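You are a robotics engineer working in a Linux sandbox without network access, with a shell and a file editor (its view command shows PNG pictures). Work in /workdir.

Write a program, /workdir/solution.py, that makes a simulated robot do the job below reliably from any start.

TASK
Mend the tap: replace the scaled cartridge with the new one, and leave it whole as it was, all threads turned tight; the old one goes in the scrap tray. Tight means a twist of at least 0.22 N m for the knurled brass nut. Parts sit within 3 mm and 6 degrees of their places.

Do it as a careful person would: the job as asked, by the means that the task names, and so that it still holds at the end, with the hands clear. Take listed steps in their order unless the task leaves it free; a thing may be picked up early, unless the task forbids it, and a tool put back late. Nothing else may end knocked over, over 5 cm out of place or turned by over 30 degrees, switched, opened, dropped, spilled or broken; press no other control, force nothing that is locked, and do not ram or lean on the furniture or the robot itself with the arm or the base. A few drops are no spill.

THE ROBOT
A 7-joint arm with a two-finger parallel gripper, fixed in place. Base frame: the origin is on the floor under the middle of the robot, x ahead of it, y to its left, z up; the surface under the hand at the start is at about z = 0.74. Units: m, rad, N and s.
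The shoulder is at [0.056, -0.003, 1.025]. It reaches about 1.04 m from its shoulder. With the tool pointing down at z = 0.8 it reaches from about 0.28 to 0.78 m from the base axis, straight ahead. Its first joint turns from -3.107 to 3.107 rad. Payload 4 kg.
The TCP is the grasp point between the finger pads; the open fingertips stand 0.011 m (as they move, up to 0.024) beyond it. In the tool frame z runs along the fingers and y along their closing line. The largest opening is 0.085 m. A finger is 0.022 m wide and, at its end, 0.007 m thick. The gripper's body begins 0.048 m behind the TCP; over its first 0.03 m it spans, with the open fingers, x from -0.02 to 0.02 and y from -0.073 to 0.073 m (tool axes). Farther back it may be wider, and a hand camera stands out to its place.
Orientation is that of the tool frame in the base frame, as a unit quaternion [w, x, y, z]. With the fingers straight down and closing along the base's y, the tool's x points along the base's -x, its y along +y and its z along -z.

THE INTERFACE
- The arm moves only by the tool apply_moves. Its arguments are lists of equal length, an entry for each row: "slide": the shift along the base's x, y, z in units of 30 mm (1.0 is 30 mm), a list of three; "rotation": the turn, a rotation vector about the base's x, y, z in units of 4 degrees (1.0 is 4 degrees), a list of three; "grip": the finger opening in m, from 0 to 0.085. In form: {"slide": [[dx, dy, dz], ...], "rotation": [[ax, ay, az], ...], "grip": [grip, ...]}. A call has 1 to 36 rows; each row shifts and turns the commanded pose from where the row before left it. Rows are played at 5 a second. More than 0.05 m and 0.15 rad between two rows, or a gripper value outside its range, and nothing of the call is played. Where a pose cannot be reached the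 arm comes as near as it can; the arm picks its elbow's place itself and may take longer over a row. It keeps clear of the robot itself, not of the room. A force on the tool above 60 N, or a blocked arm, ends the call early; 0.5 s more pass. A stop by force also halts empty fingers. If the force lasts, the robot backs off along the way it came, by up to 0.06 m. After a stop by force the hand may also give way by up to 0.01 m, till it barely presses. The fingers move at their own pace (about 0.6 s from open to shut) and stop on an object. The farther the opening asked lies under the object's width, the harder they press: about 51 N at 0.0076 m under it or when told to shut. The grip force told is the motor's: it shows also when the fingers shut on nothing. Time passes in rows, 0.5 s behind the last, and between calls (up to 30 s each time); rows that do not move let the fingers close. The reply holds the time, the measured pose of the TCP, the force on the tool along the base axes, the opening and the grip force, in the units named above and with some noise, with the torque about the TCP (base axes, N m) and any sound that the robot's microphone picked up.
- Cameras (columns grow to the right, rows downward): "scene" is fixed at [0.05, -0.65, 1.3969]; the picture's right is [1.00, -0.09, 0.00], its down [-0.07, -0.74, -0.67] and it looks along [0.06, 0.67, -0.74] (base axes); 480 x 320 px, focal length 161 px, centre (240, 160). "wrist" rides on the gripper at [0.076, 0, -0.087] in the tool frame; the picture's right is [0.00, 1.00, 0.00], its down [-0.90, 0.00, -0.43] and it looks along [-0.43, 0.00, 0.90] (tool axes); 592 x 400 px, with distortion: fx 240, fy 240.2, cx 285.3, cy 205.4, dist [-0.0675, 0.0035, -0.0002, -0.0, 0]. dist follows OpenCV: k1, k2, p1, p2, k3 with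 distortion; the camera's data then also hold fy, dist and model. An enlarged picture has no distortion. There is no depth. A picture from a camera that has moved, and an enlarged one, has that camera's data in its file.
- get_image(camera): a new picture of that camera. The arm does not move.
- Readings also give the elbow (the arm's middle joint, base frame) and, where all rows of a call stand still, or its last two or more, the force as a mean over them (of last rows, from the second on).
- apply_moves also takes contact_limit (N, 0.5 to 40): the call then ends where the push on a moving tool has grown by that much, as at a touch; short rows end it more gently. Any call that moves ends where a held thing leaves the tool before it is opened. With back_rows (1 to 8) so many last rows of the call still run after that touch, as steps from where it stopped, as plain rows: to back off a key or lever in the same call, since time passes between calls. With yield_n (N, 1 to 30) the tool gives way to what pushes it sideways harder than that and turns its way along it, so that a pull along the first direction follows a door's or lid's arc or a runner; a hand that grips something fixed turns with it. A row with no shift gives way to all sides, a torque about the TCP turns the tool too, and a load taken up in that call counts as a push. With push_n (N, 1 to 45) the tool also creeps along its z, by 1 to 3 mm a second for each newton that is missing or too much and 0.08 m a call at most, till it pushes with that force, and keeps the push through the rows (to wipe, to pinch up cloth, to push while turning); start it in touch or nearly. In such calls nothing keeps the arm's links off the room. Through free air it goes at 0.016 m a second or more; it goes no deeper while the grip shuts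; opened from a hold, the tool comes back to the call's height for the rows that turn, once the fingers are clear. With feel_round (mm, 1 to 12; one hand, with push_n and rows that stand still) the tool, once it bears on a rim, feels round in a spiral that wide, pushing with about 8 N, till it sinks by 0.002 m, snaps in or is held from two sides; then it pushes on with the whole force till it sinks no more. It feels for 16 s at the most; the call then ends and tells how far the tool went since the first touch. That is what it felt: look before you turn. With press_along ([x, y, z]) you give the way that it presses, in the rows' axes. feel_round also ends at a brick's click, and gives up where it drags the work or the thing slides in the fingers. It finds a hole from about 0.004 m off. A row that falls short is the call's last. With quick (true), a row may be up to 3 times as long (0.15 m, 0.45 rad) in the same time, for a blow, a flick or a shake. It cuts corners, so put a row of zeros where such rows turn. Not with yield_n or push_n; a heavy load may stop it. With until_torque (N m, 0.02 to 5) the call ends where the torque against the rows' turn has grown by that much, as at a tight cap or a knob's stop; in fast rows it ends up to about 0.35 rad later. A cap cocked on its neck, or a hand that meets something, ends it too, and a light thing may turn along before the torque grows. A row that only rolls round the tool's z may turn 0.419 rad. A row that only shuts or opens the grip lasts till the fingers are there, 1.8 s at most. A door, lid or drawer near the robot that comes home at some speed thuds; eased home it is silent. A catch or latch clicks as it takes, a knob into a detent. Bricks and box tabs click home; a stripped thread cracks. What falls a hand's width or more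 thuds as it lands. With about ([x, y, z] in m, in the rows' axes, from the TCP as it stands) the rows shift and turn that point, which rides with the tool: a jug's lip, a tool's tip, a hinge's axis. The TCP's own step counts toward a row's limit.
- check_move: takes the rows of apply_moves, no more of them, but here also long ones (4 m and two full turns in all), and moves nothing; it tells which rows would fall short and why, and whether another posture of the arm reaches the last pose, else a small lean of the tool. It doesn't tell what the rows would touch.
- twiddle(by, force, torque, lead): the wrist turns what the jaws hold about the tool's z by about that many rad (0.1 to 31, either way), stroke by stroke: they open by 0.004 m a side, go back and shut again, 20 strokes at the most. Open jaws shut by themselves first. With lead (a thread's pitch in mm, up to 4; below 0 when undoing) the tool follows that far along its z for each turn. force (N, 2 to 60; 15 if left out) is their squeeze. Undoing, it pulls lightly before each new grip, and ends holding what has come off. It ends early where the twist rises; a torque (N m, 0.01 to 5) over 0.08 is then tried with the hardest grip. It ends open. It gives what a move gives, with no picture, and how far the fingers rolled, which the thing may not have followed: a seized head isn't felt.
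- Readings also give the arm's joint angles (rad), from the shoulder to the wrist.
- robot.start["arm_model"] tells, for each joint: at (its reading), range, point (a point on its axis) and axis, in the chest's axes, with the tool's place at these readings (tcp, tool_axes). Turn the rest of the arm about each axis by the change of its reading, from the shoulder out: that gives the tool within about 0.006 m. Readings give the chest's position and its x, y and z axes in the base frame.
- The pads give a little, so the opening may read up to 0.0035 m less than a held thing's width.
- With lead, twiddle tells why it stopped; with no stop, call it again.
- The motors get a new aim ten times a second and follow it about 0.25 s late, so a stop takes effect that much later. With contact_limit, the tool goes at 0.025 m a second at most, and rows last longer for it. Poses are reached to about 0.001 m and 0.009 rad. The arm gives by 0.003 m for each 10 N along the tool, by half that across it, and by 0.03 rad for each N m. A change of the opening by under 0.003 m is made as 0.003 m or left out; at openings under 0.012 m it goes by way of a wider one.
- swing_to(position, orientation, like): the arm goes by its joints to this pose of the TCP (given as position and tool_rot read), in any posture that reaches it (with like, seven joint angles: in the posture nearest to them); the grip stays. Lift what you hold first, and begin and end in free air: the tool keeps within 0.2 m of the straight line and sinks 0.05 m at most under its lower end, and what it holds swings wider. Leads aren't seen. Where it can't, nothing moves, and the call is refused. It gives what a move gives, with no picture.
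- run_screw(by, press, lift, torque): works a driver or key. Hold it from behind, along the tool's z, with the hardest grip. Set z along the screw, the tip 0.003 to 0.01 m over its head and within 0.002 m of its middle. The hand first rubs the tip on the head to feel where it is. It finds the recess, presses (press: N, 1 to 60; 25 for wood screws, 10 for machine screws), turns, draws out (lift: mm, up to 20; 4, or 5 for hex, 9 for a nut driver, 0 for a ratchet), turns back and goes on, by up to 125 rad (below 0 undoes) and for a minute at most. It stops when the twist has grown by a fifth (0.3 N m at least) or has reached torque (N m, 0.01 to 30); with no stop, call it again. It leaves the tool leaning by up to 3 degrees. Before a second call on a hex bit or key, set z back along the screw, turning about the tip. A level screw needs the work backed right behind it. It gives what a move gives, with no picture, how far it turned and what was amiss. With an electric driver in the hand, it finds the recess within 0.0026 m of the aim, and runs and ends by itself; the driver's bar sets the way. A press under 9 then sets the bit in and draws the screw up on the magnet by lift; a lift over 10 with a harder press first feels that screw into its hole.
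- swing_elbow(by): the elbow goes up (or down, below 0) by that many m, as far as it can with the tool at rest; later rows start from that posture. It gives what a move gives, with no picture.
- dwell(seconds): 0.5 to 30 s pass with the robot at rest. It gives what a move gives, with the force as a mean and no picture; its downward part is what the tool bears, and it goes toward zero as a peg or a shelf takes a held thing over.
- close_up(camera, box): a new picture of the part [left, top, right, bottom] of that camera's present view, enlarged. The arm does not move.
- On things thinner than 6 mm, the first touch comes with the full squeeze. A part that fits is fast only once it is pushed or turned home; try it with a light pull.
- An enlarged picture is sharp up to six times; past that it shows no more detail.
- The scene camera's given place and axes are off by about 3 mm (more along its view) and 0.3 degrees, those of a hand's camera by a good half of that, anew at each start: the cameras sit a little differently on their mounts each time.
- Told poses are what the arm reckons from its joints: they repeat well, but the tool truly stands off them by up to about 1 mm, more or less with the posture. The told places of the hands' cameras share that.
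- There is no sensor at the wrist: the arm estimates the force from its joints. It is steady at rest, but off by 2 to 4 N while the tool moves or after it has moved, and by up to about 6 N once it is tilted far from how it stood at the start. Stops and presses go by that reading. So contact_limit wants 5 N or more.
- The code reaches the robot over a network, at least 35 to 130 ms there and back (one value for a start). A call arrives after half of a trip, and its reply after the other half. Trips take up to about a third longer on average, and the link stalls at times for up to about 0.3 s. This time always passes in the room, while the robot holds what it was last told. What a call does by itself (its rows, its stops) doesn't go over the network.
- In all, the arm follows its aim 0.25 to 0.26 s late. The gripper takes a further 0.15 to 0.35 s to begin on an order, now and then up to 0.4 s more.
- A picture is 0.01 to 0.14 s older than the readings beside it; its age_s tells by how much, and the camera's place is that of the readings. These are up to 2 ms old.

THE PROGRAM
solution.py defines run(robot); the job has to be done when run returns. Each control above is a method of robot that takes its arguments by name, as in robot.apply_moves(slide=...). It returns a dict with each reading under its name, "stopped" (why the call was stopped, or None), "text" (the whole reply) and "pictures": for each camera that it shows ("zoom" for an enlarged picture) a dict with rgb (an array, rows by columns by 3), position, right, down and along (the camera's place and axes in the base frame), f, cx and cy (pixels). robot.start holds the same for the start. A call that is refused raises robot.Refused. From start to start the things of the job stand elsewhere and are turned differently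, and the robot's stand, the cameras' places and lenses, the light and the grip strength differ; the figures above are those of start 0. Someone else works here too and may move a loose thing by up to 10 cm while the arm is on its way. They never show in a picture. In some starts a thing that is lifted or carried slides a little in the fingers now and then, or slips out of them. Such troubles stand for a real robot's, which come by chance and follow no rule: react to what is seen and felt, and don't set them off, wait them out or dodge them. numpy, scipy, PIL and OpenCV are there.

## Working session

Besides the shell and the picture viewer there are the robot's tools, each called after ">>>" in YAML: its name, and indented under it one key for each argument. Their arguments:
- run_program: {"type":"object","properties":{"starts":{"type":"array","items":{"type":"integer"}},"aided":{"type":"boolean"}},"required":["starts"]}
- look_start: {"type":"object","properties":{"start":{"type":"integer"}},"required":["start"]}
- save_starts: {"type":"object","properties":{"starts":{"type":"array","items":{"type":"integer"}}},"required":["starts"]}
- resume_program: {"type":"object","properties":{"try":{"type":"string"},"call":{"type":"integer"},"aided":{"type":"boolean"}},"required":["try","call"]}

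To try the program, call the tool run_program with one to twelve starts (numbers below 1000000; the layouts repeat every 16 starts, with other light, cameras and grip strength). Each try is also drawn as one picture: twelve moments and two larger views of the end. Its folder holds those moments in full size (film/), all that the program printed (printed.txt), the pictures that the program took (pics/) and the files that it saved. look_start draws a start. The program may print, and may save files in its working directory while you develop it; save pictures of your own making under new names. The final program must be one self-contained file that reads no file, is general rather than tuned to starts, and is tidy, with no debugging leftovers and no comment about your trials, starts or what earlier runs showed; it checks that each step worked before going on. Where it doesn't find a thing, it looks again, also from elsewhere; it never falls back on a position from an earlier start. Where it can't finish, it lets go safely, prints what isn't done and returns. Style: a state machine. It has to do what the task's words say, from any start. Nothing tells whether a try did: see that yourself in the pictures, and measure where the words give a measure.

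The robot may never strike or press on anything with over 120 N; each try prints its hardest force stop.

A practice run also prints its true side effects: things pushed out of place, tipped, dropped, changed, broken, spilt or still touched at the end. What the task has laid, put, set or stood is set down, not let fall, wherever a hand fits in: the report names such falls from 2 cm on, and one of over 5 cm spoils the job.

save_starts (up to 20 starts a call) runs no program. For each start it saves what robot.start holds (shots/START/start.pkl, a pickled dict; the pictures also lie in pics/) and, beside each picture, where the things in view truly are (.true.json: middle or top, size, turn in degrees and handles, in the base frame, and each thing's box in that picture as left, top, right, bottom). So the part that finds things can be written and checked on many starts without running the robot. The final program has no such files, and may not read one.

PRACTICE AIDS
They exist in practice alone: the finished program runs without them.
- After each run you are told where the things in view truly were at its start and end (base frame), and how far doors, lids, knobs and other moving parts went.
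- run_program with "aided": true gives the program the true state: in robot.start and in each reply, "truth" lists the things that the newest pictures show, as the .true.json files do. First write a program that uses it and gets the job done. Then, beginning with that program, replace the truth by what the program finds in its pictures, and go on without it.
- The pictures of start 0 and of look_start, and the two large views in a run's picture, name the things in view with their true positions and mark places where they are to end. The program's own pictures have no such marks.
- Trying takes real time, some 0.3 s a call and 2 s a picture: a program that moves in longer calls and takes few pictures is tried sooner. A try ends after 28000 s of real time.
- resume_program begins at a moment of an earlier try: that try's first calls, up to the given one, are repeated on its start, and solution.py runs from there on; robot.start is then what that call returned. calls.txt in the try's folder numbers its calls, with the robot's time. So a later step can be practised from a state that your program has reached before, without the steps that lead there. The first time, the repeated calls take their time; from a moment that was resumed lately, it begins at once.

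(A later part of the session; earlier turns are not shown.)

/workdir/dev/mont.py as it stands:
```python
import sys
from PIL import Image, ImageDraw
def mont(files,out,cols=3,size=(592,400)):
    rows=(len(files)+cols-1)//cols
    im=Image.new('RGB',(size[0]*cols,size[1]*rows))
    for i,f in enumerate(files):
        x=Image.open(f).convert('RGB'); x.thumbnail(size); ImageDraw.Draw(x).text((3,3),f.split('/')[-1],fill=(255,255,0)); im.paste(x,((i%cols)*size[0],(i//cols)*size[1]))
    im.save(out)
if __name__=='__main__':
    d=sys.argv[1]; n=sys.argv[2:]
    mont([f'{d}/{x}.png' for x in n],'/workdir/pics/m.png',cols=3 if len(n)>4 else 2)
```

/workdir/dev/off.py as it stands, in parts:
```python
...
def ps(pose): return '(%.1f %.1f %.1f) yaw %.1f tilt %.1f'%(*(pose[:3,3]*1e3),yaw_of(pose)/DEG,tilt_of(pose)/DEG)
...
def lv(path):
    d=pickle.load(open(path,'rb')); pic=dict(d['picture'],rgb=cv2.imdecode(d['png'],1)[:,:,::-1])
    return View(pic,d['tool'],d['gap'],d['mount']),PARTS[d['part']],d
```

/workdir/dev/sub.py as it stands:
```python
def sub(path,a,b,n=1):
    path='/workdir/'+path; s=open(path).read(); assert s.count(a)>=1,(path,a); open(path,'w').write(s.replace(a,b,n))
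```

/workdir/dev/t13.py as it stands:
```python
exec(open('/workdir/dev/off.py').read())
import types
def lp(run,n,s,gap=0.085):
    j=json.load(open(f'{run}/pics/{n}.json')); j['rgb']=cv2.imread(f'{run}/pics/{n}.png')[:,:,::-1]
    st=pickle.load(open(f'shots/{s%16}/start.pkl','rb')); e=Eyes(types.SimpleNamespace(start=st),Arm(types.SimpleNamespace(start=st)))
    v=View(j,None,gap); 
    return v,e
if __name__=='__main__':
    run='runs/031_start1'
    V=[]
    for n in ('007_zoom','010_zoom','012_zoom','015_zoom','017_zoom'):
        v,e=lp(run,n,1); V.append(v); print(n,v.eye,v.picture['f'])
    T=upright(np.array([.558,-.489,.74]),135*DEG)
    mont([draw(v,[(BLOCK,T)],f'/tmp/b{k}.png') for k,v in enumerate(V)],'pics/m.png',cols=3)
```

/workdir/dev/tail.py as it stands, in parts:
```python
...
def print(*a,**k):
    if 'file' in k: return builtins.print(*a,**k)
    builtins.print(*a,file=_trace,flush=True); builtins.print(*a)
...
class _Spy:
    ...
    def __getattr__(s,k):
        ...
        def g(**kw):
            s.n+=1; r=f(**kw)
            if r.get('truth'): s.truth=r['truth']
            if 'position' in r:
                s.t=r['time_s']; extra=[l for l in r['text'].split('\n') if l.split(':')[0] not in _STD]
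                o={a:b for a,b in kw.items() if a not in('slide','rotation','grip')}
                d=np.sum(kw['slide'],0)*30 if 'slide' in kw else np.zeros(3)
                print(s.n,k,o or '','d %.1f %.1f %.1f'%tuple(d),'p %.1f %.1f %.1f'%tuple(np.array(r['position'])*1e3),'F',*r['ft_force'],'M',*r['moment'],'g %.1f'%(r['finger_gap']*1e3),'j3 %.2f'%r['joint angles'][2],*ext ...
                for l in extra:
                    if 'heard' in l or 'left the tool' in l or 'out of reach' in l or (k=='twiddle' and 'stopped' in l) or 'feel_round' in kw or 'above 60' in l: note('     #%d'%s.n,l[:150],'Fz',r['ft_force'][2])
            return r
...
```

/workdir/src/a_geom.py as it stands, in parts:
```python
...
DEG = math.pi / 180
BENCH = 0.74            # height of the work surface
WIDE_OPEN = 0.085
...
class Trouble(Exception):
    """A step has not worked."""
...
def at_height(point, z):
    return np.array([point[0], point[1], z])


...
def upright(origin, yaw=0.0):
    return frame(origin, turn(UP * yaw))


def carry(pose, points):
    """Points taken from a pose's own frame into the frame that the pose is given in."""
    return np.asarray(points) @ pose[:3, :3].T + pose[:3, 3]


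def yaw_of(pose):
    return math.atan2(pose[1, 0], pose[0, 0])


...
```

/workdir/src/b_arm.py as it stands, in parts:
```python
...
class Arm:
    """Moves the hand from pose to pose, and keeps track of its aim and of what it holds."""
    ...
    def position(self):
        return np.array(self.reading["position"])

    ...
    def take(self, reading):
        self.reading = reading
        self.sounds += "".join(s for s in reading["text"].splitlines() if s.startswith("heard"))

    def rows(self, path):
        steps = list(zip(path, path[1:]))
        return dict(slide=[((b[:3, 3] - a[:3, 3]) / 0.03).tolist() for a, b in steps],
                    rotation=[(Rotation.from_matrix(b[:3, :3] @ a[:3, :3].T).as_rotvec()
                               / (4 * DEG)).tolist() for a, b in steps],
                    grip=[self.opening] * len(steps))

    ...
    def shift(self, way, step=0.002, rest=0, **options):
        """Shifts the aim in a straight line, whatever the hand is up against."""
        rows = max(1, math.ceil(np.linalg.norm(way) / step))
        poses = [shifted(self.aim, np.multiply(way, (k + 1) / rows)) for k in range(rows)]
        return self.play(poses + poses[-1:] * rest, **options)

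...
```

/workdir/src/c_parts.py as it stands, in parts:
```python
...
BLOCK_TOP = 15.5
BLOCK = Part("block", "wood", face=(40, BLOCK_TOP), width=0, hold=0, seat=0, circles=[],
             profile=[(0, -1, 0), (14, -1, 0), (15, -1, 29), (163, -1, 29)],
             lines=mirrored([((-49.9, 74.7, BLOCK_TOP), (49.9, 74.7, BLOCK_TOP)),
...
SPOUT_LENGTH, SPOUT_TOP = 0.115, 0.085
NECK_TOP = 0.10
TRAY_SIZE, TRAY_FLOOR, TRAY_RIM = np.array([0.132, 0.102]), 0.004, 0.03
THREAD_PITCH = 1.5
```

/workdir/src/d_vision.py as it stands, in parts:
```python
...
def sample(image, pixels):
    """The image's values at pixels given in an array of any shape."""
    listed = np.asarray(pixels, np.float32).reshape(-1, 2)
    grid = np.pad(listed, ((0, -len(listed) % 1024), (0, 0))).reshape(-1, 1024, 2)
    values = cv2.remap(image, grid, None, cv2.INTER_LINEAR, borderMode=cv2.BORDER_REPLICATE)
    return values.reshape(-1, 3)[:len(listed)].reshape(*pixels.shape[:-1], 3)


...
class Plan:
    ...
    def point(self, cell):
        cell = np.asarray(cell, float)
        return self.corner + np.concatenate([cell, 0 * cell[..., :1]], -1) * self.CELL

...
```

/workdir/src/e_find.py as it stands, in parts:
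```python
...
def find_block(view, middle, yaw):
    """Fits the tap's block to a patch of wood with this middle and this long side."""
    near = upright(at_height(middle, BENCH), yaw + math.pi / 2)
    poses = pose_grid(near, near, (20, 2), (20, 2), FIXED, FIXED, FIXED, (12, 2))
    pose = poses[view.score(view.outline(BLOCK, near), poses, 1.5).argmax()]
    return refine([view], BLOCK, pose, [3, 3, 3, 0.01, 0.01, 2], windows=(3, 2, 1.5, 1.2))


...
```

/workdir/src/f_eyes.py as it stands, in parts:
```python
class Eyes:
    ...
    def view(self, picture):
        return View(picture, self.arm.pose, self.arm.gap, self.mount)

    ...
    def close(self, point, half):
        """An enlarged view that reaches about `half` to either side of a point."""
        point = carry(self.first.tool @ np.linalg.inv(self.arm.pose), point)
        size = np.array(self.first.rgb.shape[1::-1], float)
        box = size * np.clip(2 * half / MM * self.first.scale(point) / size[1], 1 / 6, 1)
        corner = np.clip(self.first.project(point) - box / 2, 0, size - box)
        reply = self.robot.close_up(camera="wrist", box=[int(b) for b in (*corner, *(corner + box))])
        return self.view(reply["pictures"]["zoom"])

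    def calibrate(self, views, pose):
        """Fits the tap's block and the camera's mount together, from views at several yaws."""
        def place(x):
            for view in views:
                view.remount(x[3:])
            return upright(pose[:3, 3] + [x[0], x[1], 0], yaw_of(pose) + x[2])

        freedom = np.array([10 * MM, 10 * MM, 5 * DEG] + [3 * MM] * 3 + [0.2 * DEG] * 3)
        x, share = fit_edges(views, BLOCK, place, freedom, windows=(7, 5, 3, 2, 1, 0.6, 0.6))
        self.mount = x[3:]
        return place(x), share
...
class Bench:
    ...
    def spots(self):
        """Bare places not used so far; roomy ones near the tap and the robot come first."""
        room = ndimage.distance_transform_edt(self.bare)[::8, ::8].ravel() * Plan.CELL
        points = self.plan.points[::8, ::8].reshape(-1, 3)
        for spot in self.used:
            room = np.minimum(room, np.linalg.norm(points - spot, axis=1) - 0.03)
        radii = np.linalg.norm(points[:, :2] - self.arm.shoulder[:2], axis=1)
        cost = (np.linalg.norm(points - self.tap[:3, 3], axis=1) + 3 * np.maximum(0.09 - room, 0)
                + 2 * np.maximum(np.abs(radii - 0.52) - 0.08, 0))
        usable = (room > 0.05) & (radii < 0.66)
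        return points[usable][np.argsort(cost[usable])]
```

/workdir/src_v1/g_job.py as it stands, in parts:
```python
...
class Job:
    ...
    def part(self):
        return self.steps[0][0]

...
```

View /workdir/pics/m.png

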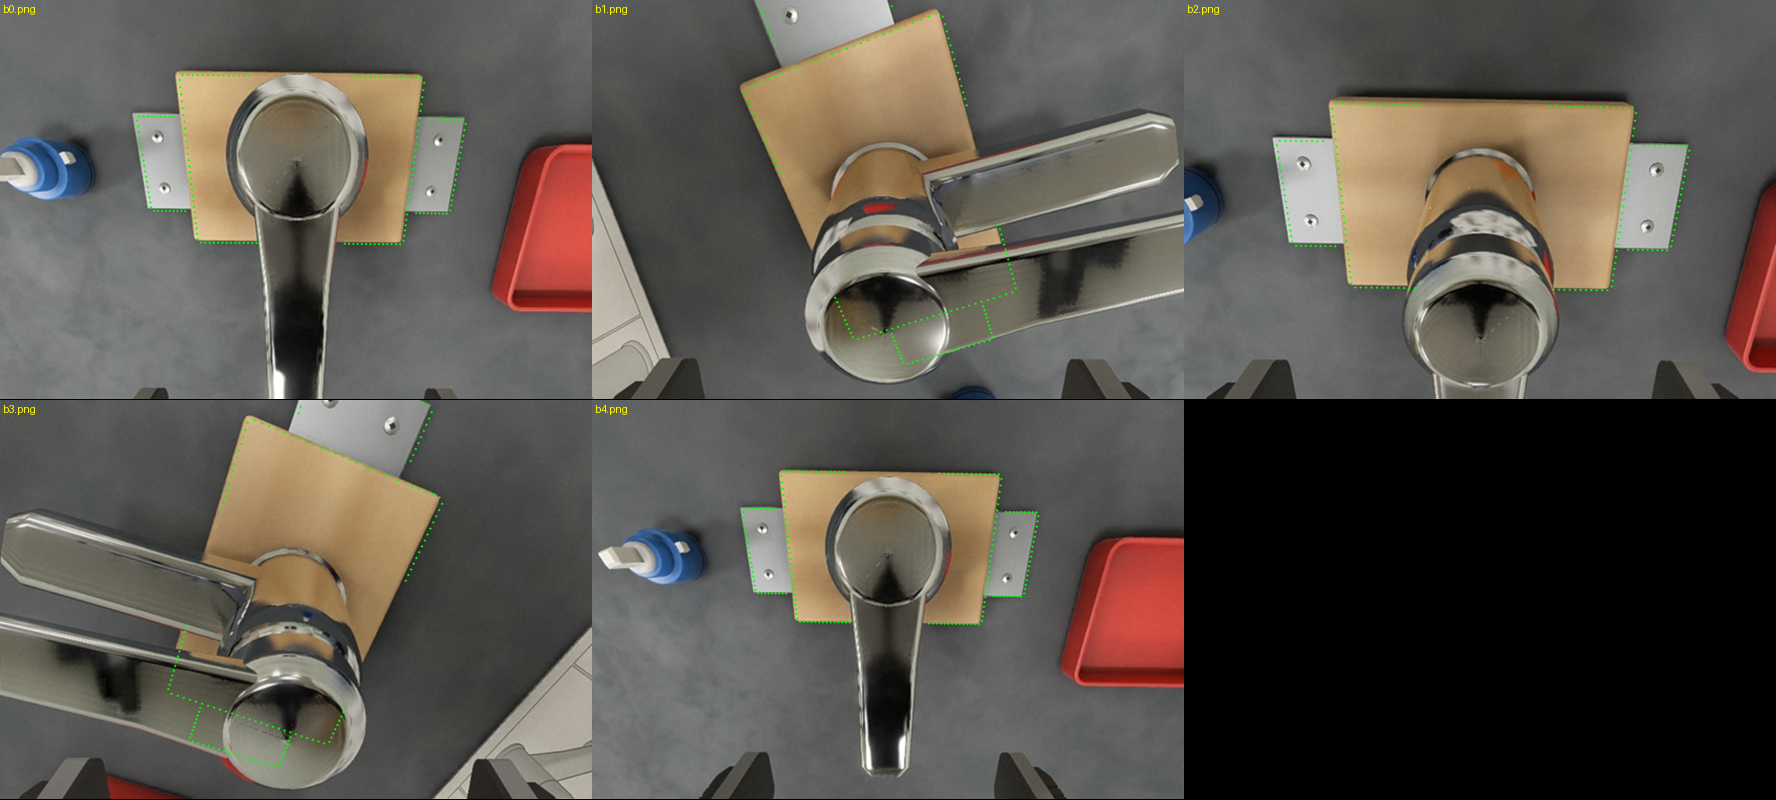

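```bash
cd /workdir && grep -n "measure_tap" -A22 src_v1/g_job.py | sed -n 1,60p; cat > /tmp/a.py <<'E'
exec(open('/workdir/dev/t13.py').read().split("if __name__")[0])
for run,s,T in (('runs/031_start1',1,(.559,-.488)),('runs/031_start7',7,(.417,-.417)),('runs/031_start12',12,(.453,-.382))):
    names=sorted(os.path.basename(f)[:-4] for f in glob.glob(run+'/pics/*zoom.png'))
    for grp in ([names[1:5],names[6:10]] if s==1 else [names[1:5]]):
      for posts in (0,1):
        V=[lp(run,n,s)[0] for n in grp]; e=lp(run,grp[0],s)[1]
        p0=upright(np.array([T[0]+.002,T[1]+.001,.74]),134*DEG)
        if posts:
            for v in V: v.posts=[(*p0[:2,3],0.028,BENCH+0.155)]
        pose,sh=e.calibrate(V,p0); print(s,posts,ps(pose),'%.2f'%sh,np.round(e.mount[:3]*1e3,1),np.round(e.mount[3:]/DEG,2))
E
python3 /tmp/a.py
```

```text
164:                            return self.measure_tap
165-        raise Trouble("the tap is not to be seen")
166-
167:    def measure_tap(self):
168-        """Looks at the tap from all sides: for its axis, the camera's mount, and the bench round it."""
169-        rough, self.bench.tap = self.bench.tap, None
170-        axis, close, wide = rough[:3, 3], [], []
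171-        for swing in (-110, 0, 110):
172-            self.travel(axis, self.arm.inward(axis) + swing * DEG)
173-            close.append(self.eyes.close(axis + UP * 0.02, 0.1))
174-            wide.append(self.eyes.wide())
175-        self.hover(axis)
176-        close.append(self.eyes.close(axis + UP * 0.02, 0.13))
177-        wide.append(self.eyes.wide())
178-        pose, share = self.eyes.calibrate(close, rough)
179-        if share < 0.6:
180-            raise Trouble("the tap's block does not look as it should")
181-        handle = find_yaw(close[-1], self.lever, frame(UP * self.lever.seat * MM) @ pose)
182-        if abs(wrap(yaw_of(handle) - yaw_of(pose))) > math.pi / 2:
183-            pose = upright(pose[:3, 3], yaw_of(pose) + math.pi)
184-        self.bench.tap = upright(at_height(pose[:3, 3], BENCH), yaw_of(pose))
185-        for view in wide + [self.eyes.first]:
186-            view.remount(self.eyes.mount)
187-            self.bench.chart(view)
188-        self.find_tray(wide)
189-        self.find_loose(self.new)
1 0 (557.4 -489.4 740.0) yaw 134.7 tilt 0.0 0.59 [0.9 1.3 0.7] [0.12 0.21 0.14]
1 1 (557.4 -489.5 740.0) yaw 134.7 tilt 0.0 0.72 [0.9 1.  0.7] [0.05 0.22 0.14]
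1 0 (558.1 -489.1 740.0) yaw 135.0 tilt 0.0 0.72 [ 2.5 -0.1  0.6] [-0.23 -0.14 -0.06]
1 1 (558.0 -489.1 740.0) yaw 135.0 tilt 0.0 0.86 [ 2.4 -0.1  0.6] [-0.23 -0.13 -0.05]
7 0 (417.2 -416.3 740.0) yaw 135.1 tilt 0.0 0.76 [-0.   3.2  1.4] [ 0.21  0.28 -0.1 ]
7 1 (417.2 -416.3 740.0) yaw 135.1 tilt 0.0 0.90 [-0.   2.9  1.3] [ 0.15  0.27 -0.09]
12 0 (452.4 -381.4 740.0) yaw 135.1 tilt 0.0 0.68 [0.6 0.2 1.7] [-0.03  0.06  0.12]
12 1 (452.4 -381.3 740.0) yaw 135.1 tilt 0.0 0.79 [ 0.5 -0.1  1.5] [-0.07  0.07  0.11]
```

```bash
cd /workdir && cat > /tmp/a.py <<'E'
exec(open('/workdir/dev/off.py').read())
for run in ('runs/031_start1','runs/031_start7'):
    L=[]
    for f in sorted(glob.glob(run+'/v*.pkl')):
        v,p,d=lv(f)
        if abs(v.picture['f']-240)<20: continue
        e=carry(np.linalg.inv(v.tool),v.told[:3,3]); r=v.tool[:3,:3].T@v.told[:3,0]
        L.append((os.path.basename(f),np.round(e*1e3,1),round(v.picture.get('age_s',0),2)))
    for l in L[:14]: print(*l)
E
python3 /tmp/a.py; for n in 010 012 015 017 028 030 033 035; do cat runs/031_start1/pics/${n}_zoom.json; echo; done
```

```text
v01_fallen_new.pkl [ 75.2   0.5 -87. ] 0.1
v02_fallen_new.pkl [ 75.4   0.6 -86.8] 0.11
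v03_fallen_new.pkl [ 75.    1.1 -86.9] 0.1
v04_stand_new.pkl [ 75.5  -0.1 -86.7] 0.1
v05_held_limit.pkl [ 75.7   0.4 -87.1] 0.12
v06_held_limit.pkl [ 75.7   0.2 -86.9] 0.11
v07_held_nut.pkl [ 75.2   0.5 -87. ] 0.1
v08_held_nut.pkl [ 75.2   0.2 -87.3] 0.11
v09_stand_new.pkl [ 75.3  -0.  -86.7] 0.12
v12_fallen_new.pkl [ 75.4   0.5 -86.9] 0.12
v13_fallen_new.pkl [ 75.    0.8 -86.6] 0.12
v14_fallen_new.pkl [ 75.3   0.5 -86.7] 0.12
v15_stand_new.pkl [ 75.1   0.8 -86.8] 0.11
v16_held_new.pkl [ 74.7   0.1 -86.9] 0.12
v01_fallen_new.pkl [ 76.   -0.3 -85.9] 0.09
v02_fallen_new.pkl [ 76.2   0.2 -86.5] 0.1
v03_fallen_new.pkl [ 76.1  -0.3 -86.3] 0.09
v04_stand_new.pkl [ 76.   -0.1 -86.9] 0.09
v05_fallen_dome.pkl [ 76.2   0.5 -86.7] 0.11
v06_fallen_dome.pkl [ 75.9   0.4 -85.9] 0.11
v07_fallen_dome.pkl [ 75.8   0.5 -87. ] 0.11
v08_stand_dome.pkl [ 76.4  -0.1 -86.6] 0.1
v09_held_limit.pkl [ 76.   -0.2 -86.4] 0.1
v10_held_limit.pkl [ 76.3   0.  -86.3] 0.1
v11_fallen_nut.pkl [ 75.8   0.4 -86.4] 0.12
v12_fallen_nut.pkl [ 76.2   0.6 -86.5] 0.11
v13_fallen_nut.pkl [ 76.2   0.1 -86.7] 0.09
v14_fallen_nut.pkl [ 75.9   0.1 -86.4] 0.09
{"position": [0.492, -0.5207, 1.0159], "right": [-0.4345, 0.9007, -0.0043], "down": [0.8131, 0.3943, 0.4283], "along": [0.3874, 0.1825, -0.9036], "f": 505.6, "cx": 297.7, "cy": 284.9, "age_s": 0.122}
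{"position": [0.6139, -0.541, 1.0161], "right": [-0.6974, -0.7167, 0.0015], "down": [-0.6459, 0.6295, 0.432], "along": [-0.3105, 0.3004, -0.9018], "f": 503.4, "cx": 296.5, "cy": 286.7, "age_s": 0.112}
{"position": [0.5909, -0.4202, 1.0162], "right": [0.9106, -0.4132, -0.0032], "down": [-0.3722, -0.8234, 0.4284], "along": [-0.1797, -0.3889, -0.9036], "f": 505.6, "cx": 295.4, "cy": 284.7, "age_s": 0.111}
{"position": [0.5588, -0.488, 1.0159], "right": [-0.6985, -0.7156, -0.0011], "down": [-0.646, 0.6298, 0.4313], "along": [-0.3079, 0.302, -0.9022], "f": 316.2, "cx": 296.4, "cy": 306.1, "age_s": 0.11}
{"position": [0.49, -0.5231, 1.0166], "right": [-0.4305, 0.9026, 0.0031], "down": [0.8159, 0.3877, 0.429], "along": [0.386, 0.1871, -0.9034], "f": 505.6, "cx": 297.7, "cy": 284.9, "age_s": 0.122}
{"position": [0.6126, -0.5429, 1.0174], "right": [-0.7017, -0.7125, 0.0038], "down": [-0.6416, 0.6341, 0.4316], "along": [-0.31, 0.3004, -0.9021], "f": 509.5, "cx": 297.8, "cy": 286.6, "age_s": 0.095}
{"position": [0.5892, -0.4223, 1.0165], "right": [0.9105, -0.4136, -0.0013], "down": [-0.3729, -0.8222, 0.4299], "along": [-0.1789, -0.391, -0.9029], "f": 505.5, "cx": 297.8, "cy": 287.1, "age_s": 0.094}
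{"position": [0.5581, -0.49, 1.0179], "right": [-0.7008, -0.7133, 0.0015], "down": [-0.6437, 0.6333, 0.4297], "along": [-0.3075, 0.3002, -0.9029], "f": 319.0, "cx": 297.3, "cy": 309.2, "age_s": 0.104}
```

```bash
cd /workdir && python3 - <<'E'
import sys; sys.path.insert(0,'dev')
from sub import sub
sub('src/f_eyes.py','''        """An enlarged view that reaches about `half` to either side of a point."""
''','''        """An enlarged view that reaches about `half` to either side of a point."""
        self.arm.settle()
''')
sub('src/b_arm.py','''    def rows(self, path):''','''    def settle(self):
        self.take(self.robot.dwell(seconds=0.6))

    def rows(self, path):''')
sub('src/f_eyes.py','''            return upright(pose[:3, 3] + [x[0], x[1], 0], yaw_of(pose) + x[2])

''','''            return upright(pose[:3, 3] + [x[0], x[1], 0], yaw_of(pose) + x[2])

        for each in views:
            each.posts = [(*pose[:2, 3], 0.028, BENCH + TAP_TOP)]
''')
sub('src/c_parts.py','''             profile=[(0, -1, 0), (14, -1, 0), (15, -1, 29), (163, -1, 29)],''','''             profile=[(0, -1, 0), (BLOCK_TOP, -1, 0)],''')
sub('src/c_parts.py','''NECK_TOP = 0.10
''','''NECK_TOP, TAP_TOP = 0.10, 0.155
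''')
sub('src/e_find.py','''    near = upright(at_height(middle, BENCH), yaw + math.pi / 2)
''','''    near = upright(at_height(middle, BENCH), yaw + math.pi / 2)
    view.posts = [(*middle[:2], 0.028, BENCH + TAP_TOP)]
''')
sub('src/f_eyes.py','usable = (room > 0.05) & (radii < 0.66)','usable = (room > 0.05) & (radii > 0.34) & (radii < 0.66)')
sub('dev/tail.py',"""                print(s.n,k,o or ''""","""                if k!='dwell': print(s.n,k,o or ''""")
E
cat > dev/inj.py <<'E'
# dev only: opens the fingers in the middle of some carries
import random
SALT=1; COUNT=3; CHOICE=None
_plan={}
def _setup(job):
    random.seed(int(abs(job.arm.position[0])*1e5)+int(job.eyes.first.rgb.sum())%1000+SALT)
    events=CHOICE or [(p.name,g) for p,g in job.steps]
    for e in random.sample(events,min(COUNT,len(events))): _plan[e]=random.randint(4,26)
    print('PLAN',_plan)
_play=Arm.play
def _play2(self,poses,**o):
    key=(_job.part.name,_job.goal)
    if key in _plan and self.held is not None and _job.part.place=='hand' and not o and np.abs(poses[-1]-self.aim).max()>1e-4:
        n=_plan[key]; low=poses[-1][2,3]<self.aim[2,3]-0.02
        if low: n=min(n,len(poses)//3)
        if n<len(poses):
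            del _plan[key]; path=[self.aim]+poses[:n+3]; rows=self.rows(path)
            rows['grip']=[self.opening if k<n else min(self.width+0.012,WIDE_OPEN) for k in range(len(path)-1)]
            self.take(self.robot.apply_moves(**rows)); self.aim=path[-1]; self.shift(np.zeros(3),rest=1)
            print('INJECT',key,np.round(path[min(n+2,len(path)-1)][:3,3]*1e3))
            raise Trouble('injected slip')
        _plan[key]-=len(poses)
    return _play(self,poses,**o)
Arm.play=_play2
E
dev/build.sh dev/tail.py dev/inj.py
```

```text
1862 solution.py
```

>>> run_program:
  starts: [2,3,5,9]
  aided: true

```text
start 2: the program ran to its end; ended at 1731 s after 891 calls; force stops 0; side effects: wt nut on the floor; picture: runs/032_start2/film.png
truly, at the start (base frame, m): new cartridge middle [0.564, -0.567, 0.779], turned 133.0 degrees; chrome dome middle [0.453, -0.523, 0.848], turned -135.0 degrees; tap lever middle [0.429, -0.5, 0.886], turned -135.0 degrees; scrap tray top [0.264, -0.653, 0.744], turned -135.0 degrees
truly, at the end (base frame, m): new cartridge middle [0.454, -0.525, 0.847], turned -135.0 degrees; red limit ring middle [0.207, -0.551, 0.745], turned 68.0 degrees; chrome dome middle [0.381, -0.306, 0.759], turned -26.0 degrees; tap lever middle [0.332, -0.406, 0.757], turned 100.0 degrees; scaled cartridge middle [0.263, -0.653, 0.783], turned -163.0 degrees; scrap tray top [0.264, -0.653, 0.744], turned -135.0 degrees; scrap tray middle [0.264, -0.653, 0.755], turned -135.0 degrees
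truly, parts that move: plumbing tool box lid turns from 0 (shut) to 105 (open) degrees: -0 at the start, -0 to -0 on the way, -0 at the end
.0 gap 38.0 twist 1 lean 15 roll -0 pinch [ 1. -0. 19.]
    set down (301.1 -515.0 740.0) y-64.8 t0.0 r 0.57 twist 90 lean 15 roll -0
    v104_fallen_new near [ 301. -516.  765.] (300.8 -515.0 741.9) y-102.8 t0.2 0.70 T(301 -517 740) y-65 t0
INJECT ('nut', 'tap') [ 481. -246.  924.]
nut, fit: injected slip
    v112_fallen_nut near [ 659. -569.  765.] (659.5 -569.2 765.0) y0.0 t0.0 0.00 
    v115_fallen_nut near [  823. -1027.   765.] (798.1 -989.8 761.6) y-135.0 t100.5 0.25 
    v118_fallen_nut near [ 607. -649.  765.] (651.7 -630.8 783.1) y-24.8 t43.8 0.23 
    v121_fallen_nut near [ 743. -713.  765.] (689.7 -683.8 761.0) y-126.8 t95.7 0.31 
    v124_fallen_nut near [ 453. -523.  871.] (452.9 -530.3 840.9) y56.8 t26.7 0.28 
    v127_fallen_nut near [ 453. -523.  815.] (450.2 -522.4 839.7) y90.0 t142.4 0.31 
    v130_fallen_nut near [ 408. -618.  765.] (385.3 -590.6 763.5) y46.2 t72.7 0.35 
    v133_fallen_nut near [ 391. -585.  766.] (383.5 -588.3 763.3) y46.3 t74.9 0.32 
nut, locate: it is not to be seen
    v136_fallen_nut near [ 661. -565.  765.] (661.5 -565.2 765.0) y0.0 t0.0 0.00 
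    v139_fallen_nut near [  819. -1021.   765.] (798.3 -991.6 764.2) y-134.8 t98.0 0.36 
    v142_fallen_nut near [ 805. -986.  763.] (790.0 -987.0 760.8) y54.0 t80.8 0.20 
    v145_fallen_nut near [ 603. -655.  765.] (603.5 -655.2 765.0) y0.0 t0.0 0.00 
    v148_fallen_nut near [ 547. -595.  765.] (512.1 -561.4 764.8) y133.8 t88.0 0.44 
    v151_fallen_nut near [ 506. -555.  765.] (487.4 -559.9 765.5) y127.9 t89.7 0.40 
    v154_fallen_nut near [ 453. -523.  871.] (444.2 -523.6 837.1) y0.1 t21.5 0.27 
    v157_fallen_nut near [ 453. -523.  815.] (452.2 -521.0 823.5) y154.4 t15.9 0.36 
    v160_fallen_nut near [ -77. -386.  765.] (-37.8 -423.5 790.7) y135.0 t86.4 0.28 
nut, locate: it is not to be seen
    v163_fallen_nut near [ 661. -565.  765.] (661.5 -565.2 765.0) y0.0 t0.0 0.00 
    v166_fallen_nut near [  819. -1021.   765.] (795.5 -987.5 762.6) y-135.0 t99.1 0.25 
    v169_fallen_nut near [ 605. -651.  765.] (649.7 -633.0 785.2) y-12.4 t44.9 0.26 
    v172_fallen_nut near [ 547. -595.  765.] (517.7 -553.8 767.8) y140.0 t89.8 0.15 
    v175_fallen_nut near [ 453. -523.  871.] (457.7 -526.1 862.6) y-77.1 t174.7 0.27 
    v178_fallen_nut near [ 453. -523.  815.] (451.1 -522.0 822.0) y154.6 t15.6 0.36 
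nut, locate: the hand cannot get to where it has to go
Not done: nut to the tap, limit ring to the tap, dome to the tap, lever to the tap
END 1731s 891 calls; steps left 4

start 3: the program ran to its end; ended at 389 s after 199 calls; force stops 0; side effects: none; picture: runs/032_start3/film.png
truly, at the start (base frame, m): new cartridge middle [0.554, -0.393, 0.779], turned -83.0 degrees; chrome dome middle [0.382, -0.452, 0.848], turned -135.0 degrees; tap lever middle [0.358, -0.429, 0.886], turned -135.0 degrees; scrap tray top [0.193, -0.582, 0.744], turned -135.0 degrees
truly, at the end (base frame, m): new cartridge middle [0.557, -0.44, 0.779], turned -134.0 degrees; red limit ring middle [0.382, -0.452, 0.863], turned -135.0 degrees; chrome dome middle [0.382, -0.452, 0.848], turned -135.0 degrees; tap lever middle [0.022, -0.378, 0.757], turned -147.0 degrees; scaled cartridge middle [0.383, -0.454, 0.847], turned -135.0 degrees; scrap tray top [0.193, -0.582, 0.744], turned -135.0 degrees; scrap tray middle [0.193, -0.582, 0.755], turned -135.0 degrees
truly, parts that move: plumbing tool box lid turns from 0 (shut) to 105 (open) degrees: -0 at the start, -0 to -0 on the way, -0 at the end
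PLAN {('dome', 'tap'): 25, ('limit ring', 'tap'): 13, ('lever', 'bench'): 8}
    v03_fallen_new near [ 548. -398.  765.] (552.4 -394.1 739.7) y-0.0 t0.1 0.60 T(554 -393 740) y7 t0
INJECT ('lever', 'bench') [ 511. -281.  924.]
lever, park: injected slip
    v07_fallen_lever near [ 558. -443.  765.] (560.9 -439.1 751.2) y106.4 t13.8 0.31 T(587 -375 731) y-227 t175
    v10_fallen_lever near [ 560. -341.  765.] (562.7 -351.4 761.5) y-47.9 t169.6 0.53 T(587 -375 731) y-227 t175
    grasp True w 47.0 gap 47.5 twist -58 lean 71 roll -8 pinch [-0.  2. -3.]
    set down (405.9 -301.2 778.0) y167.4 t57.0 r 0.46 twist 90 lean -58 roll -0
lever, stand_up: it has not come down where it should
    set down (133.9 -445.2 778.0) y172.9 t57.0 r 0.45 twist 135 lean -58 roll -0
lever, stand_up: it has not come down where it should
    set down (453.9 -189.2 778.0) y-147.2 t57.0 r 0.44 twist 120 lean -58 roll -0
lever, stand_up: it has not come down where it should
    set down (613.9 -205.2 778.0) y-111.9 t57.0 r 0.59 twist 150 lean -58 roll -0
lever, stand_up: it has not come down where it should
    set down (37.9 -525.2 778.0) y146.1 t57.0 r 0.53 twist 120 lean -58 roll -0
lever, stand_up: it has not come down where it should
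    set down (309.9 -285.2 778.0) y144.7 t57.0 r 0.38 twist 75 lean -58 roll -0
lever, stand_up: it has not come down where it should
    set down (197.9 -333.2 778.0) y171.0 t57.0 r 0.36 twist 120 lean -58 roll -0
lever, stand_up: it has not come down where it should
    set down (533.9 -93.2 778.0) y-117.7 t57.0 r 0.48 twist 135 lean -58 roll -0
lever, stand_up: it has not come down where it should
    set down (629.9 -317.2 778.0) y-120.6 t57.0 r 0.65 twist 150 lean -58 roll -0
lever, stand_up: it has not come down where it should
    set down (533.9 -205.2 778.0) y-129.9 t57.0 r 0.52 twist 135 lean -58 roll -0
lever, stand_up: it has not come down where it should
Not done: lever to the bench, dome to the bench, limit ring to the bench, nut to the bench, old cartridge to the tray, new cartridge to the tap, nut to the tap, limit ring to the tap, dome to the tap, lever to the tap
    set down (21.9 -413.2 778.0) y98.2 t57.0 r 0.42 twist 75 lean -58 roll -0
END 389s 199 calls; steps left 10

start 5: the program ran to its end; ended at 1084 s after 490 calls; force stops 0; side effects: none; picture: runs/032_start5/film.png
truly, at the start (base frame, m): new cartridge middle [0.646, -0.32, 0.779], turned -77.0 degrees; chrome dome middle [0.453, -0.452, 0.848], turned -135.0 degrees; tap lever middle [0.429, -0.429, 0.886], turned -135.0 degrees; scrap tray top [0.264, -0.582, 0.744], turned -135.0 degrees
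truly, at the end (base frame, m): new cartridge middle [0.649, -0.318, 0.779], turned -75.0 degrees; red limit ring middle [0.452, -0.453, 0.863], turned -135.0 degrees; knurled brass nut middle [0.453, -0.452, 0.841], turned -135.0 degrees; chrome dome middle [0.019, -0.473, 0.76], turned -75.0 degrees; tap lever middle [0.513, -0.263, 0.757], turned -127.0 degrees; scaled cartridge middle [0.454, -0.454, 0.847], turned -135.0 degrees; scrap tray top [0.264, -0.582, 0.744], turned -135.0 degrees; scrap tray middle [0.264, -0.582, 0.755], turned -135.0 degrees
truly, parts that move: plumbing tool box lid turns from 0 (shut) to 105 (open) degrees: -0 at the start, -0 to -0 on the way, -0 at the end
21 -533 740) y-14 t180
    grasp True w 54.0 gap 53.2 twist -141 lean -55 roll 0 pinch [ 1. -2.  7.]
    set down (445.5 -172.9 761.8) y36.1 t54.0 r 0.42 twist -60 lean 71 roll 0
    v36_fallen_dome near [ 444. -177.  765.] (481.6 -243.1 789.1) y-119.9 t115.6 0.18 T(457 -270 736) y41 t163
    v39_fallen_dome near [ 454. -287.  765.] (453.0 -266.6 777.8) y180.0 t179.6 0.86 T(457 -270 736) y41 t163
    grasp True w 54.0 gap 53.5 twist 79 lean -1 roll -0 pinch [-0. -0. 25.]
    set down (509.5 -76.9 780.6) y125.2 t171.0 r 0.46 twist 0 lean 8 roll 3
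    v44_fallen_dome near [509. -79. 765.] (514.4 -82.5 777.9) y-180.0 t179.7 0.74 T(514 -82 740) y-14 t180
    grasp True w 54.0 gap 54.0 twist -108 lean -55 roll 0 pinch [-1. -1.  7.]
    set down (77.5 -540.9 761.8) y118.4 t54.0 r 0.54 twist -45 lean 71 roll -0
    v49_fallen_dome near [  83. -542.  765.] (16.4 -563.9 774.5) y158.2 t129.7 0.19 T(-22 -578 738) y16 t94
    v52_fallen_dome near [  28. -567.  765.] (9.4 -560.9 778.3) y180.0 t179.4 0.78 T(-22 -578 738) y16 t94
    grasp True w 54.0 gap 53.5 twist 155 lean -54 roll -0 pinch [ 2. -2.  8.]
    set down (637.5 -60.9 761.8) y110.0 t54.0 r 0.58 twist 45 lean 71 roll 0
    v57_fallen_dome near [638. -61. 765.] (694.5 -11.9 779.0) y41.4 t177.7 0.65 T(694 -12 740) y56 t180
    v60_fallen_dome near [694. -12. 760.] (694.5 -11.9 778.2) y180.0 t179.7 0.71 T(694 -12 740) y56 t180
    grasp False w 54.0 gap 45.5 twist 105 lean -55 roll 0 pinch [ 0. -0.  8.]
dome, take_fallen: the fingers have not got it
    v64_fallen_dome near [695. -12. 765.] (681.0 -48.7 763.5) y-179.9 t79.6 0.17 T(631 -40 740) y56 t180
    v67_fallen_dome near [616. -63. 765.] (619.7 -45.9 778.1) y180.0 t179.7 0.76 T(631 -40 740) y56 t180
    grasp True w 54.0 gap 53.5 twist -145 lean -55 roll -0 pinch [1. 0. 7.]
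    set down (189.5 -396.9 760.9) y90.5 t51.0 r 0.42 twist -60 lean 74 roll -0
    v72_fallen_dome near [ 188. -396.  765.] (130.3 -449.8 778.5) y-149.8 t155.5 0.29 T(131 -448 740) y-230 t180
    v75_fallen_dome near [ 156. -453.  765.] (131.9 -448.4 778.0) y-180.0 t179.9 0.85 T(131 -448 740) y-230 t180
    grasp True w 54.0 gap 54.0 twist -128 lean -55 roll -0 pinch [ 0. -1.  7.]
Not done: dome to the bench, limit ring to the bench, nut to the bench, old cartridge to the tray, new cartridge to the tap, nut to the tap, limit ring to the tap, dome to the tap, lever to the tap
    set down (77.5 -428.9 760.9) y-10.5 t51.0 r 0.43 twist -60 lean 74 roll 0
END 1084s 490 calls; steps left 9

start 9: the program ran to its end; ended at 1172 s after 526 calls; force stops 0; side effects: wt worn was dropped, not set down; picture: runs/032_start9/film.png
truly, at the start (base frame, m): new cartridge middle [0.48, -0.657, 0.779], turned 173.0 degrees; chrome dome middle [0.453, -0.523, 0.848], turned -135.0 degrees; tap lever middle [0.429, -0.5, 0.886], turned -135.0 degrees; scrap tray top [0.264, -0.653, 0.744], turned -135.0 degrees
truly, at the end (base frame, m): new cartridge middle [0.453, -0.524, 0.847], turned -136.0 degrees; red limit ring middle [0.452, -0.523, 0.863], turned -134.0 degrees; knurled brass nut middle [0.453, -0.523, 0.841], turned 65.0 degrees; chrome dome middle [0.453, -0.523, 0.848], turned -136.0 degrees; tap lever middle [0.429, -0.499, 0.886], turned -136.0 degrees; scaled cartridge middle [0.213, -0.663, 0.769], turned -126.0 degrees; scrap tray top [0.264, -0.653, 0.744], turned -135.0 degrees; scrap tray middle [0.264, -0.653, 0.755], turned -135.0 degrees
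PLAN {('old cartridge', 'tray'): 21, ('lever', 'tap'): 25, ('nut', 'bench'): 6}
    v03_fallen_new near [ 477. -651.  765.] (478.6 -656.3 740.1) y0.0 t0.3 0.76 T(480 -657 740) y263 t0
INJECT ('nut', 'bench') [ 462. -505.  930.]
nut, park: injected slip
    v11_fallen_nut near [ 557. -440.  765.] (557.4 -438.6 739.8) y-0.1 t1.0 0.67 T(559 -438 740) y-97 t0
INJECT ('old cartridge', 'tray') [ 260. -642.  893.]
old cartridge, scrap: injected slip
    v15_fallen_old near [ 213. -662.  765.] (247.7 -652.1 759.9) y-166.2 t78.0 0.63 T(213 -663 741) y-36 t78
    grasp True w 35.0 gap 34.8 twist 21 lean 20 roll -0 pinch [-0. -0. 19.]
    set down (379.0 -371.7 740.0) y175.8 t0.0 r 0.49 twist -75 lean 20 roll -0
    v21_fallen_new near [ 378. -370.  765.] (377.0 -371.4 740.8) y-0.0 t0.2 0.70 T(377 -371 740) y176 t0
feel nut [-0.0026, 0.0025, -0.0049]
nut, fit: it does not go on
feel nut [-0.0005, 0.0005, -0.0061]
INJECT ('lever', 'tap') [ 452. -523.  915.]
lever, fit: injected slip
    v43_fallen_lever near [ 489. -422.  765.] (503.6 -403.3 763.9) y151.3 t172.4 0.66 T(475 -387 731) y-28 t175
    v46_fallen_lever near [ 502. -403.  753.] (503.7 -403.3 763.3) y151.7 t172.5 0.66 T(475 -387 731) y-28 t175
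    grasp True w 47.0 gap 47.2 twist 149 lean -51 roll -6 pinch [2. 0. 0.]
    set down (155.0 -451.7 759.0) y-2.5 t54.0 r 0.46 twist -45 lean 71 roll -0
    v51_fallen_lever near [ 155. -448.  765.] (168.8 -426.9 748.8) y47.0 t6.3 0.50 T(195 -399 740) y48 t0
    v54_fallen_lever near [ 169. -426.  760.] (171.7 -426.6 741.0) y48.0 t4.4 0.52 T(195 -399 740) y48 t0
END 1172s 526 calls; steps left 0
```

```bash
cd /workdir; sed -n '/^take_fallen/,$p' runs/032_start3/trace.txt | head -14; awk '$1>=88 && $1<=125' runs/032_start3/log.txt | cut -c1-200; cut -c1-150 runs/032_start5/printed.txt | head -40
```

```text
take_fallen lever #84 145s
    grasp True w 47.0 gap 47.5 twist -58 lean 71 roll -8 pinch [-0.  2. -3.]
stand_up lever #93 172s
    set down (405.9 -301.2 778.0) y167.4 t57.0 r 0.46 twist 90 lean -58 roll -0
lever, stand_up: it has not come down where it should
recover lever #100 191s
stand_up lever #102 197s
    set down (133.9 -445.2 778.0) y172.9 t57.0 r 0.45 twist 135 lean -58 roll -0
lever, stand_up: it has not come down where it should
recover lever #108 211s
stand_up lever #110 216s
    set down (453.9 -189.2 778.0) y-147.2 t57.0 r 0.44 twist 120 lean -58 roll -0
lever, stand_up: it has not come down where it should
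recover lever #116 230s
88 apply_moves  d 0.0 0.0 -159.6 p 560.8 -302.7 830.8 F -4.0 2.8 2.2 M 0.24 0.12 0.84 g 67.3 j3 1.20
89 apply_moves {'contact_limit': 10} d 0.0 0.0 -50.0 p 560.4 -302.6 781.5 F -4.1 2.6 2.6 M 0.34 0.1 0.83 g 67.3 j3 1.17
90 apply_moves {'contact_limit': 10} d 0.5 -37.8 -13.1 p 561.1 -339.7 767.9 F -3.2 1.5 2.0 M 0.43 0.37 0.58 g 67.3 j3 1.17
91 apply_moves  d 0.0 0.0 0.0 p 560.7 -339.7 768.2 F -2.5 1.5 2.2 M 0.39 0.28 0.54 g 47.5 j3 1.17
93 apply_moves  d 0.0 0.0 222.7 p 560.6 -340.3 991.6 F -2.9 2.0 1.5 M 0.42 0.22 0.4 g 47.5 j3 1.33
95 apply_moves  d -129.0 40.7 0.0 p 431.2 -300.9 992.2 F -2.0 0.1 -0.5 M -0.18 -0.26 0.08 g 47.5 j3 -0.19
96 apply_moves  d -17.9 5.7 0.0 p 413.1 -294.5 991.4 F -2.3 -0.9 -0.2 M 0.06 -0.28 0.1 g 47.5 j3 -0.20
97 apply_moves  d 2.2 1.9 -1.4 p 415.3 -293.2 989.9 F -2.7 -0.8 -0.2 M -0.05 -0.27 0.26 g 47.5 j3 -0.20
98 apply_moves  d 0.0 0.0 -172.3 p 415.9 -293.3 817.2 F -2.9 0.9 0.8 M -0.12 -0.46 0.52 g 47.5 j3 -0.16
99 apply_moves  d 0.0 0.0 -15.0 p 414.8 -292.6 802.1 F -2.4 -0.1 0.3 M -0.16 -0.27 0.52 g 47.5 j3 -0.16
100 apply_moves {'contact_limit': 6} d 0.0 0.0 -35.0 p 415.5 -293.0 768.8 F -1.8 -0.3 3.5 M 0.21 -0.48 0.4 g 47.2 j3 -0.14
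101 apply_moves  d 0.2 -0.4 1.1 p 415.6 -293.0 769.3 F -2.1 -0.4 1.6 M 0.06 -0.32 0.42 g 47.2 j3 -0.14
102 apply_moves  d 0.0 0.0 221.2 p 415.3 -293.2 990.4 F -3.1 -0.2 -0.6 M -0.11 -0.1 0.23 g 47.2 j3 -0.20
105 apply_moves  d -273.1 -142.7 0.0 p 142.8 -436.1 990.4 F -3.3 1.0 1.3 M 0.07 -0.18 0.47 g 47.2 j3 -0.04
106 apply_moves  d 0.0 0.0 -172.3 p 142.8 -436.4 817.4 F -2.9 1.1 0.7 M -0.01 -0.26 0.64 g 47.2 j3 -0.01
107 apply_moves  d 0.0 0.0 -15.0 p 143.1 -436.4 803.0 F -2.8 1.0 0.6 M 0.0 -0.27 0.62 g 47.2 j3 -0.01
108 apply_moves {'contact_limit': 6} d 0.0 0.0 -35.0 p 142.9 -436.8 768.6 F -3.7 -0.1 2.7 M 0.2 -0.3 0.64 g 47.2 j3 -0.00
109 apply_moves  d 0.5 -1.1 0.9 p 143.3 -437.3 768.4 F -3.2 1.0 2.9 M 0.14 -0.39 0.56 g 47.2 j3 -0.00
110 apply_moves  d 0.0 0.0 221.4 p 143.1 -437.8 989.3 F -2.6 0.7 0.9 M 0.0 -0.31 0.3 g 47.2 j3 -0.01
113 apply_moves  d 311.5 260.4 0.0 p 453.4 -178.2 989.8 F -3.7 2.3 -0.2 M 0.1 -0.02 0.62 g 47.2 j3 -0.42
114 apply_moves  d -0.0 0.0 -172.3 p 454.0 -176.6 816.7 F -3.7 1.4 0.6 M 0.12 -0.16 0.72 g 47.2 j3 -0.32
115 apply_moves  d 0.0 0.0 -15.0 p 454.7 -176.7 800.8 F -3.9 2.0 0.8 M 0.24 -0.07 0.71 g 47.2 j3 -0.31
116 apply_moves {'contact_limit': 6} d 0.0 0.0 -35.0 p 454.3 -177.5 768.6 F -4.1 -0.2 4.3 M 0.68 -0.2 0.63 g 47.2 j3 -0.29
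117 apply_moves  d -0.1 -1.1 0.9 p 454.3 -177.5 768.7 F -3.5 1.0 2.8 M 0.5 -0.11 0.51 g 47.2 j3 -0.29
118 apply_moves  d 0.0 0.0 221.4 p 453.8 -177.9 989.2 F -3.5 1.2 0.5 M 0.28 -0.03 0.34 g 47.2 j3 -0.40
125 apply_moves  d 152.6 -17.0 0.0 p 606.6 -194.7 989.4 F -1.4 3.6 -0.1 M 0.04 0.34 -0.14 g 47.2 j3 -0.41
PLAN {('new cartridge', 'tap'): 6, ('dome', 'bench'): 7, ('nut', 'bench'): 7}
    v03_fallen_new near [ 641. -323.  765.] (645.1 -321.0 739.9) y-51.4 t0.3 0.67 T(646 -320 740) y13 t0
INJECT ('dome', 'bench') [ 473. -397.  924.]
dome, park: injected slip
    v07_fallen_dome near [ 610. -393.  765.] (608.7 -393.7 777.9) y-180.0 t179.8 0.84 T(608 -393 740) y-124 t180
    grasp True w 54.0 gap 54.0 twist 6 lean 70 roll 0 pinch [-1. -1.  2.]
    set down (269.5 -396.9 762.6) y176.6 t57.0 r 0.45 twist -75 lean -53 roll -0
    v12_fallen_dome near [ 269. -400.  765.] (322.8 -354.2 779.4) y41.5 t170.1 0.41 T(322 -354 740) y70 t180
    v15_fallen_dome near [ 320. -356.  761.] (322.7 -354.2 777.8) y-124.6 t179.9 0.84 T(322 -354 740) y70 t180
    grasp True w 54.0 gap 54.0 twist -115 lean -55 roll 0 pinch [-0. -1.  7.]
    set down (365.5 -268.9 761.8) y139.4 t54.0 r 0.41 twist 60 lean 71 roll -0
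    v20_fallen_dome near [ 363. -265.  765.] (402.7 -234.4 780.6) y117.6 t90.1 0.20 T(377 -260 732) y-207 t54
    v23_fallen_dome near [ 430. -259.  765.] (432.4 -240.4 778.1) y180.0 t179.5 0.77 T(377 -260 732) y-207 t54
    grasp True w 54.0 gap 53.5 twist -131 lean -55 roll -0 pinch [ 0. -0.  7.]
    set down (173.5 -476.9 761.0) y82.0 t51.0 r 0.49 twist -45 lean 74 roll -0
    v28_fallen_dome near [ 172. -476.  765.] (122.2 -536.4 766.8) y104.6 t30.0 0.30 T(121 -533 740) y-14 t180
    v31_fallen_dome near [ 142. -543.  765.] (122.2 -533.5 777.9) y-180.0 t179.8 0.83 T(121 -533 740) y-14 t180
    grasp True w 54.0 gap 53.2 twist -141 lean -55 roll 0 pinch [ 1. -2.  7.]
    set down (445.5 -172.9 761.8) y36.1 t54.0 r 0.42 twist -60 lean 71 roll 0
    v36_fallen_dome near [ 444. -177.  765.] (481.6 -243.1 789.1) y-119.9 t115.6 0.18 T(457 -270 736) y41 t163
    v39_fallen_dome near [ 454. -287.  765.] (453.0 -266.6 777.8) y180.0 t179.6 0.86 T(457 -270 736) y41 t163
    grasp True w 54.0 gap 53.5 twist 79 lean -1 roll -0 pinch [-0. -0. 25.]
    set down (509.5 -76.9 780.6) y125.2 t171.0 r 0.46 twist 0 lean 8 roll 3
    v44_fallen_dome near [509. -79. 765.] (514.4 -82.5 777.9) y-180.0 t179.7 0.74 T(514 -82 740) y-14 t180
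    grasp True w 54.0 gap 54.0 twist -108 lean -55 roll 0 pinch [-1. -1.  7.]
    set down (77.5 -540.9 761.8) y118.4 t54.0 r 0.54 twist -45 lean 71 roll -0
    v49_fallen_dome near [  83. -542.  765.] (16.4 -563.9 774.5) y158.2 t129.7 0.19 T(-22 -578 738) y16 t94
    v52_fallen_dome near [  28. -567.  765.] (9.4 -560.9 778.3) y180.0 t179.4 0.78 T(-22 -578 738) y16 t94
    grasp True w 54.0 gap 53.5 twist 155 lean -54 roll -0 pinch [ 2. -2.  8.]
    set down (637.5 -60.9 761.8) y110.0 t54.0 r 0.58 twist 45 lean 71 roll 0
    v57_fallen_dome near [638. -61. 765.] (694.5 -11.9 779.0) y41.4 t177.7 0.65 T(694 -12 740) y56 t180
    v60_fallen_dome near [694. -12. 760.] (694.5 -11.9 778.2) y180.0 t179.7 0.71 T(694 -12 740) y56 t180
    grasp False w 54.0 gap 45.5 twist 105 lean -55 roll 0 pinch [ 0. -0.  8.]
dome, take_fallen: the fingers have not got it
    v64_fallen_dome near [695. -12. 765.] (681.0 -48.7 763.5) y-179.9 t79.6 0.17 T(631 -40 740) y56 t180
    v67_fallen_dome near [616. -63. 765.] (619.7 -45.9 778.1) y180.0 t179.7 0.76 T(631 -40 740) y56 t180
    grasp True w 54.0 gap 53.5 twist -145 lean -55 roll -0 pinch [1. 0. 7.]
    set down (189.5 -396.9 760.9) y90.5 t51.0 r 0.42 twist -60 lean 74 roll -0
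    v72_fallen_dome near [ 188. -396.  765.] (130.3 -449.8 778.5) y-149.8 t155.5 0.29 T(131 -448 740) y-230 t180
    v75_fallen_dome near [ 156. -453.  765.] (131.9 -448.4 778.0) y-180.0 t179.9 0.85 T(131 -448 740) y-230 t180
```

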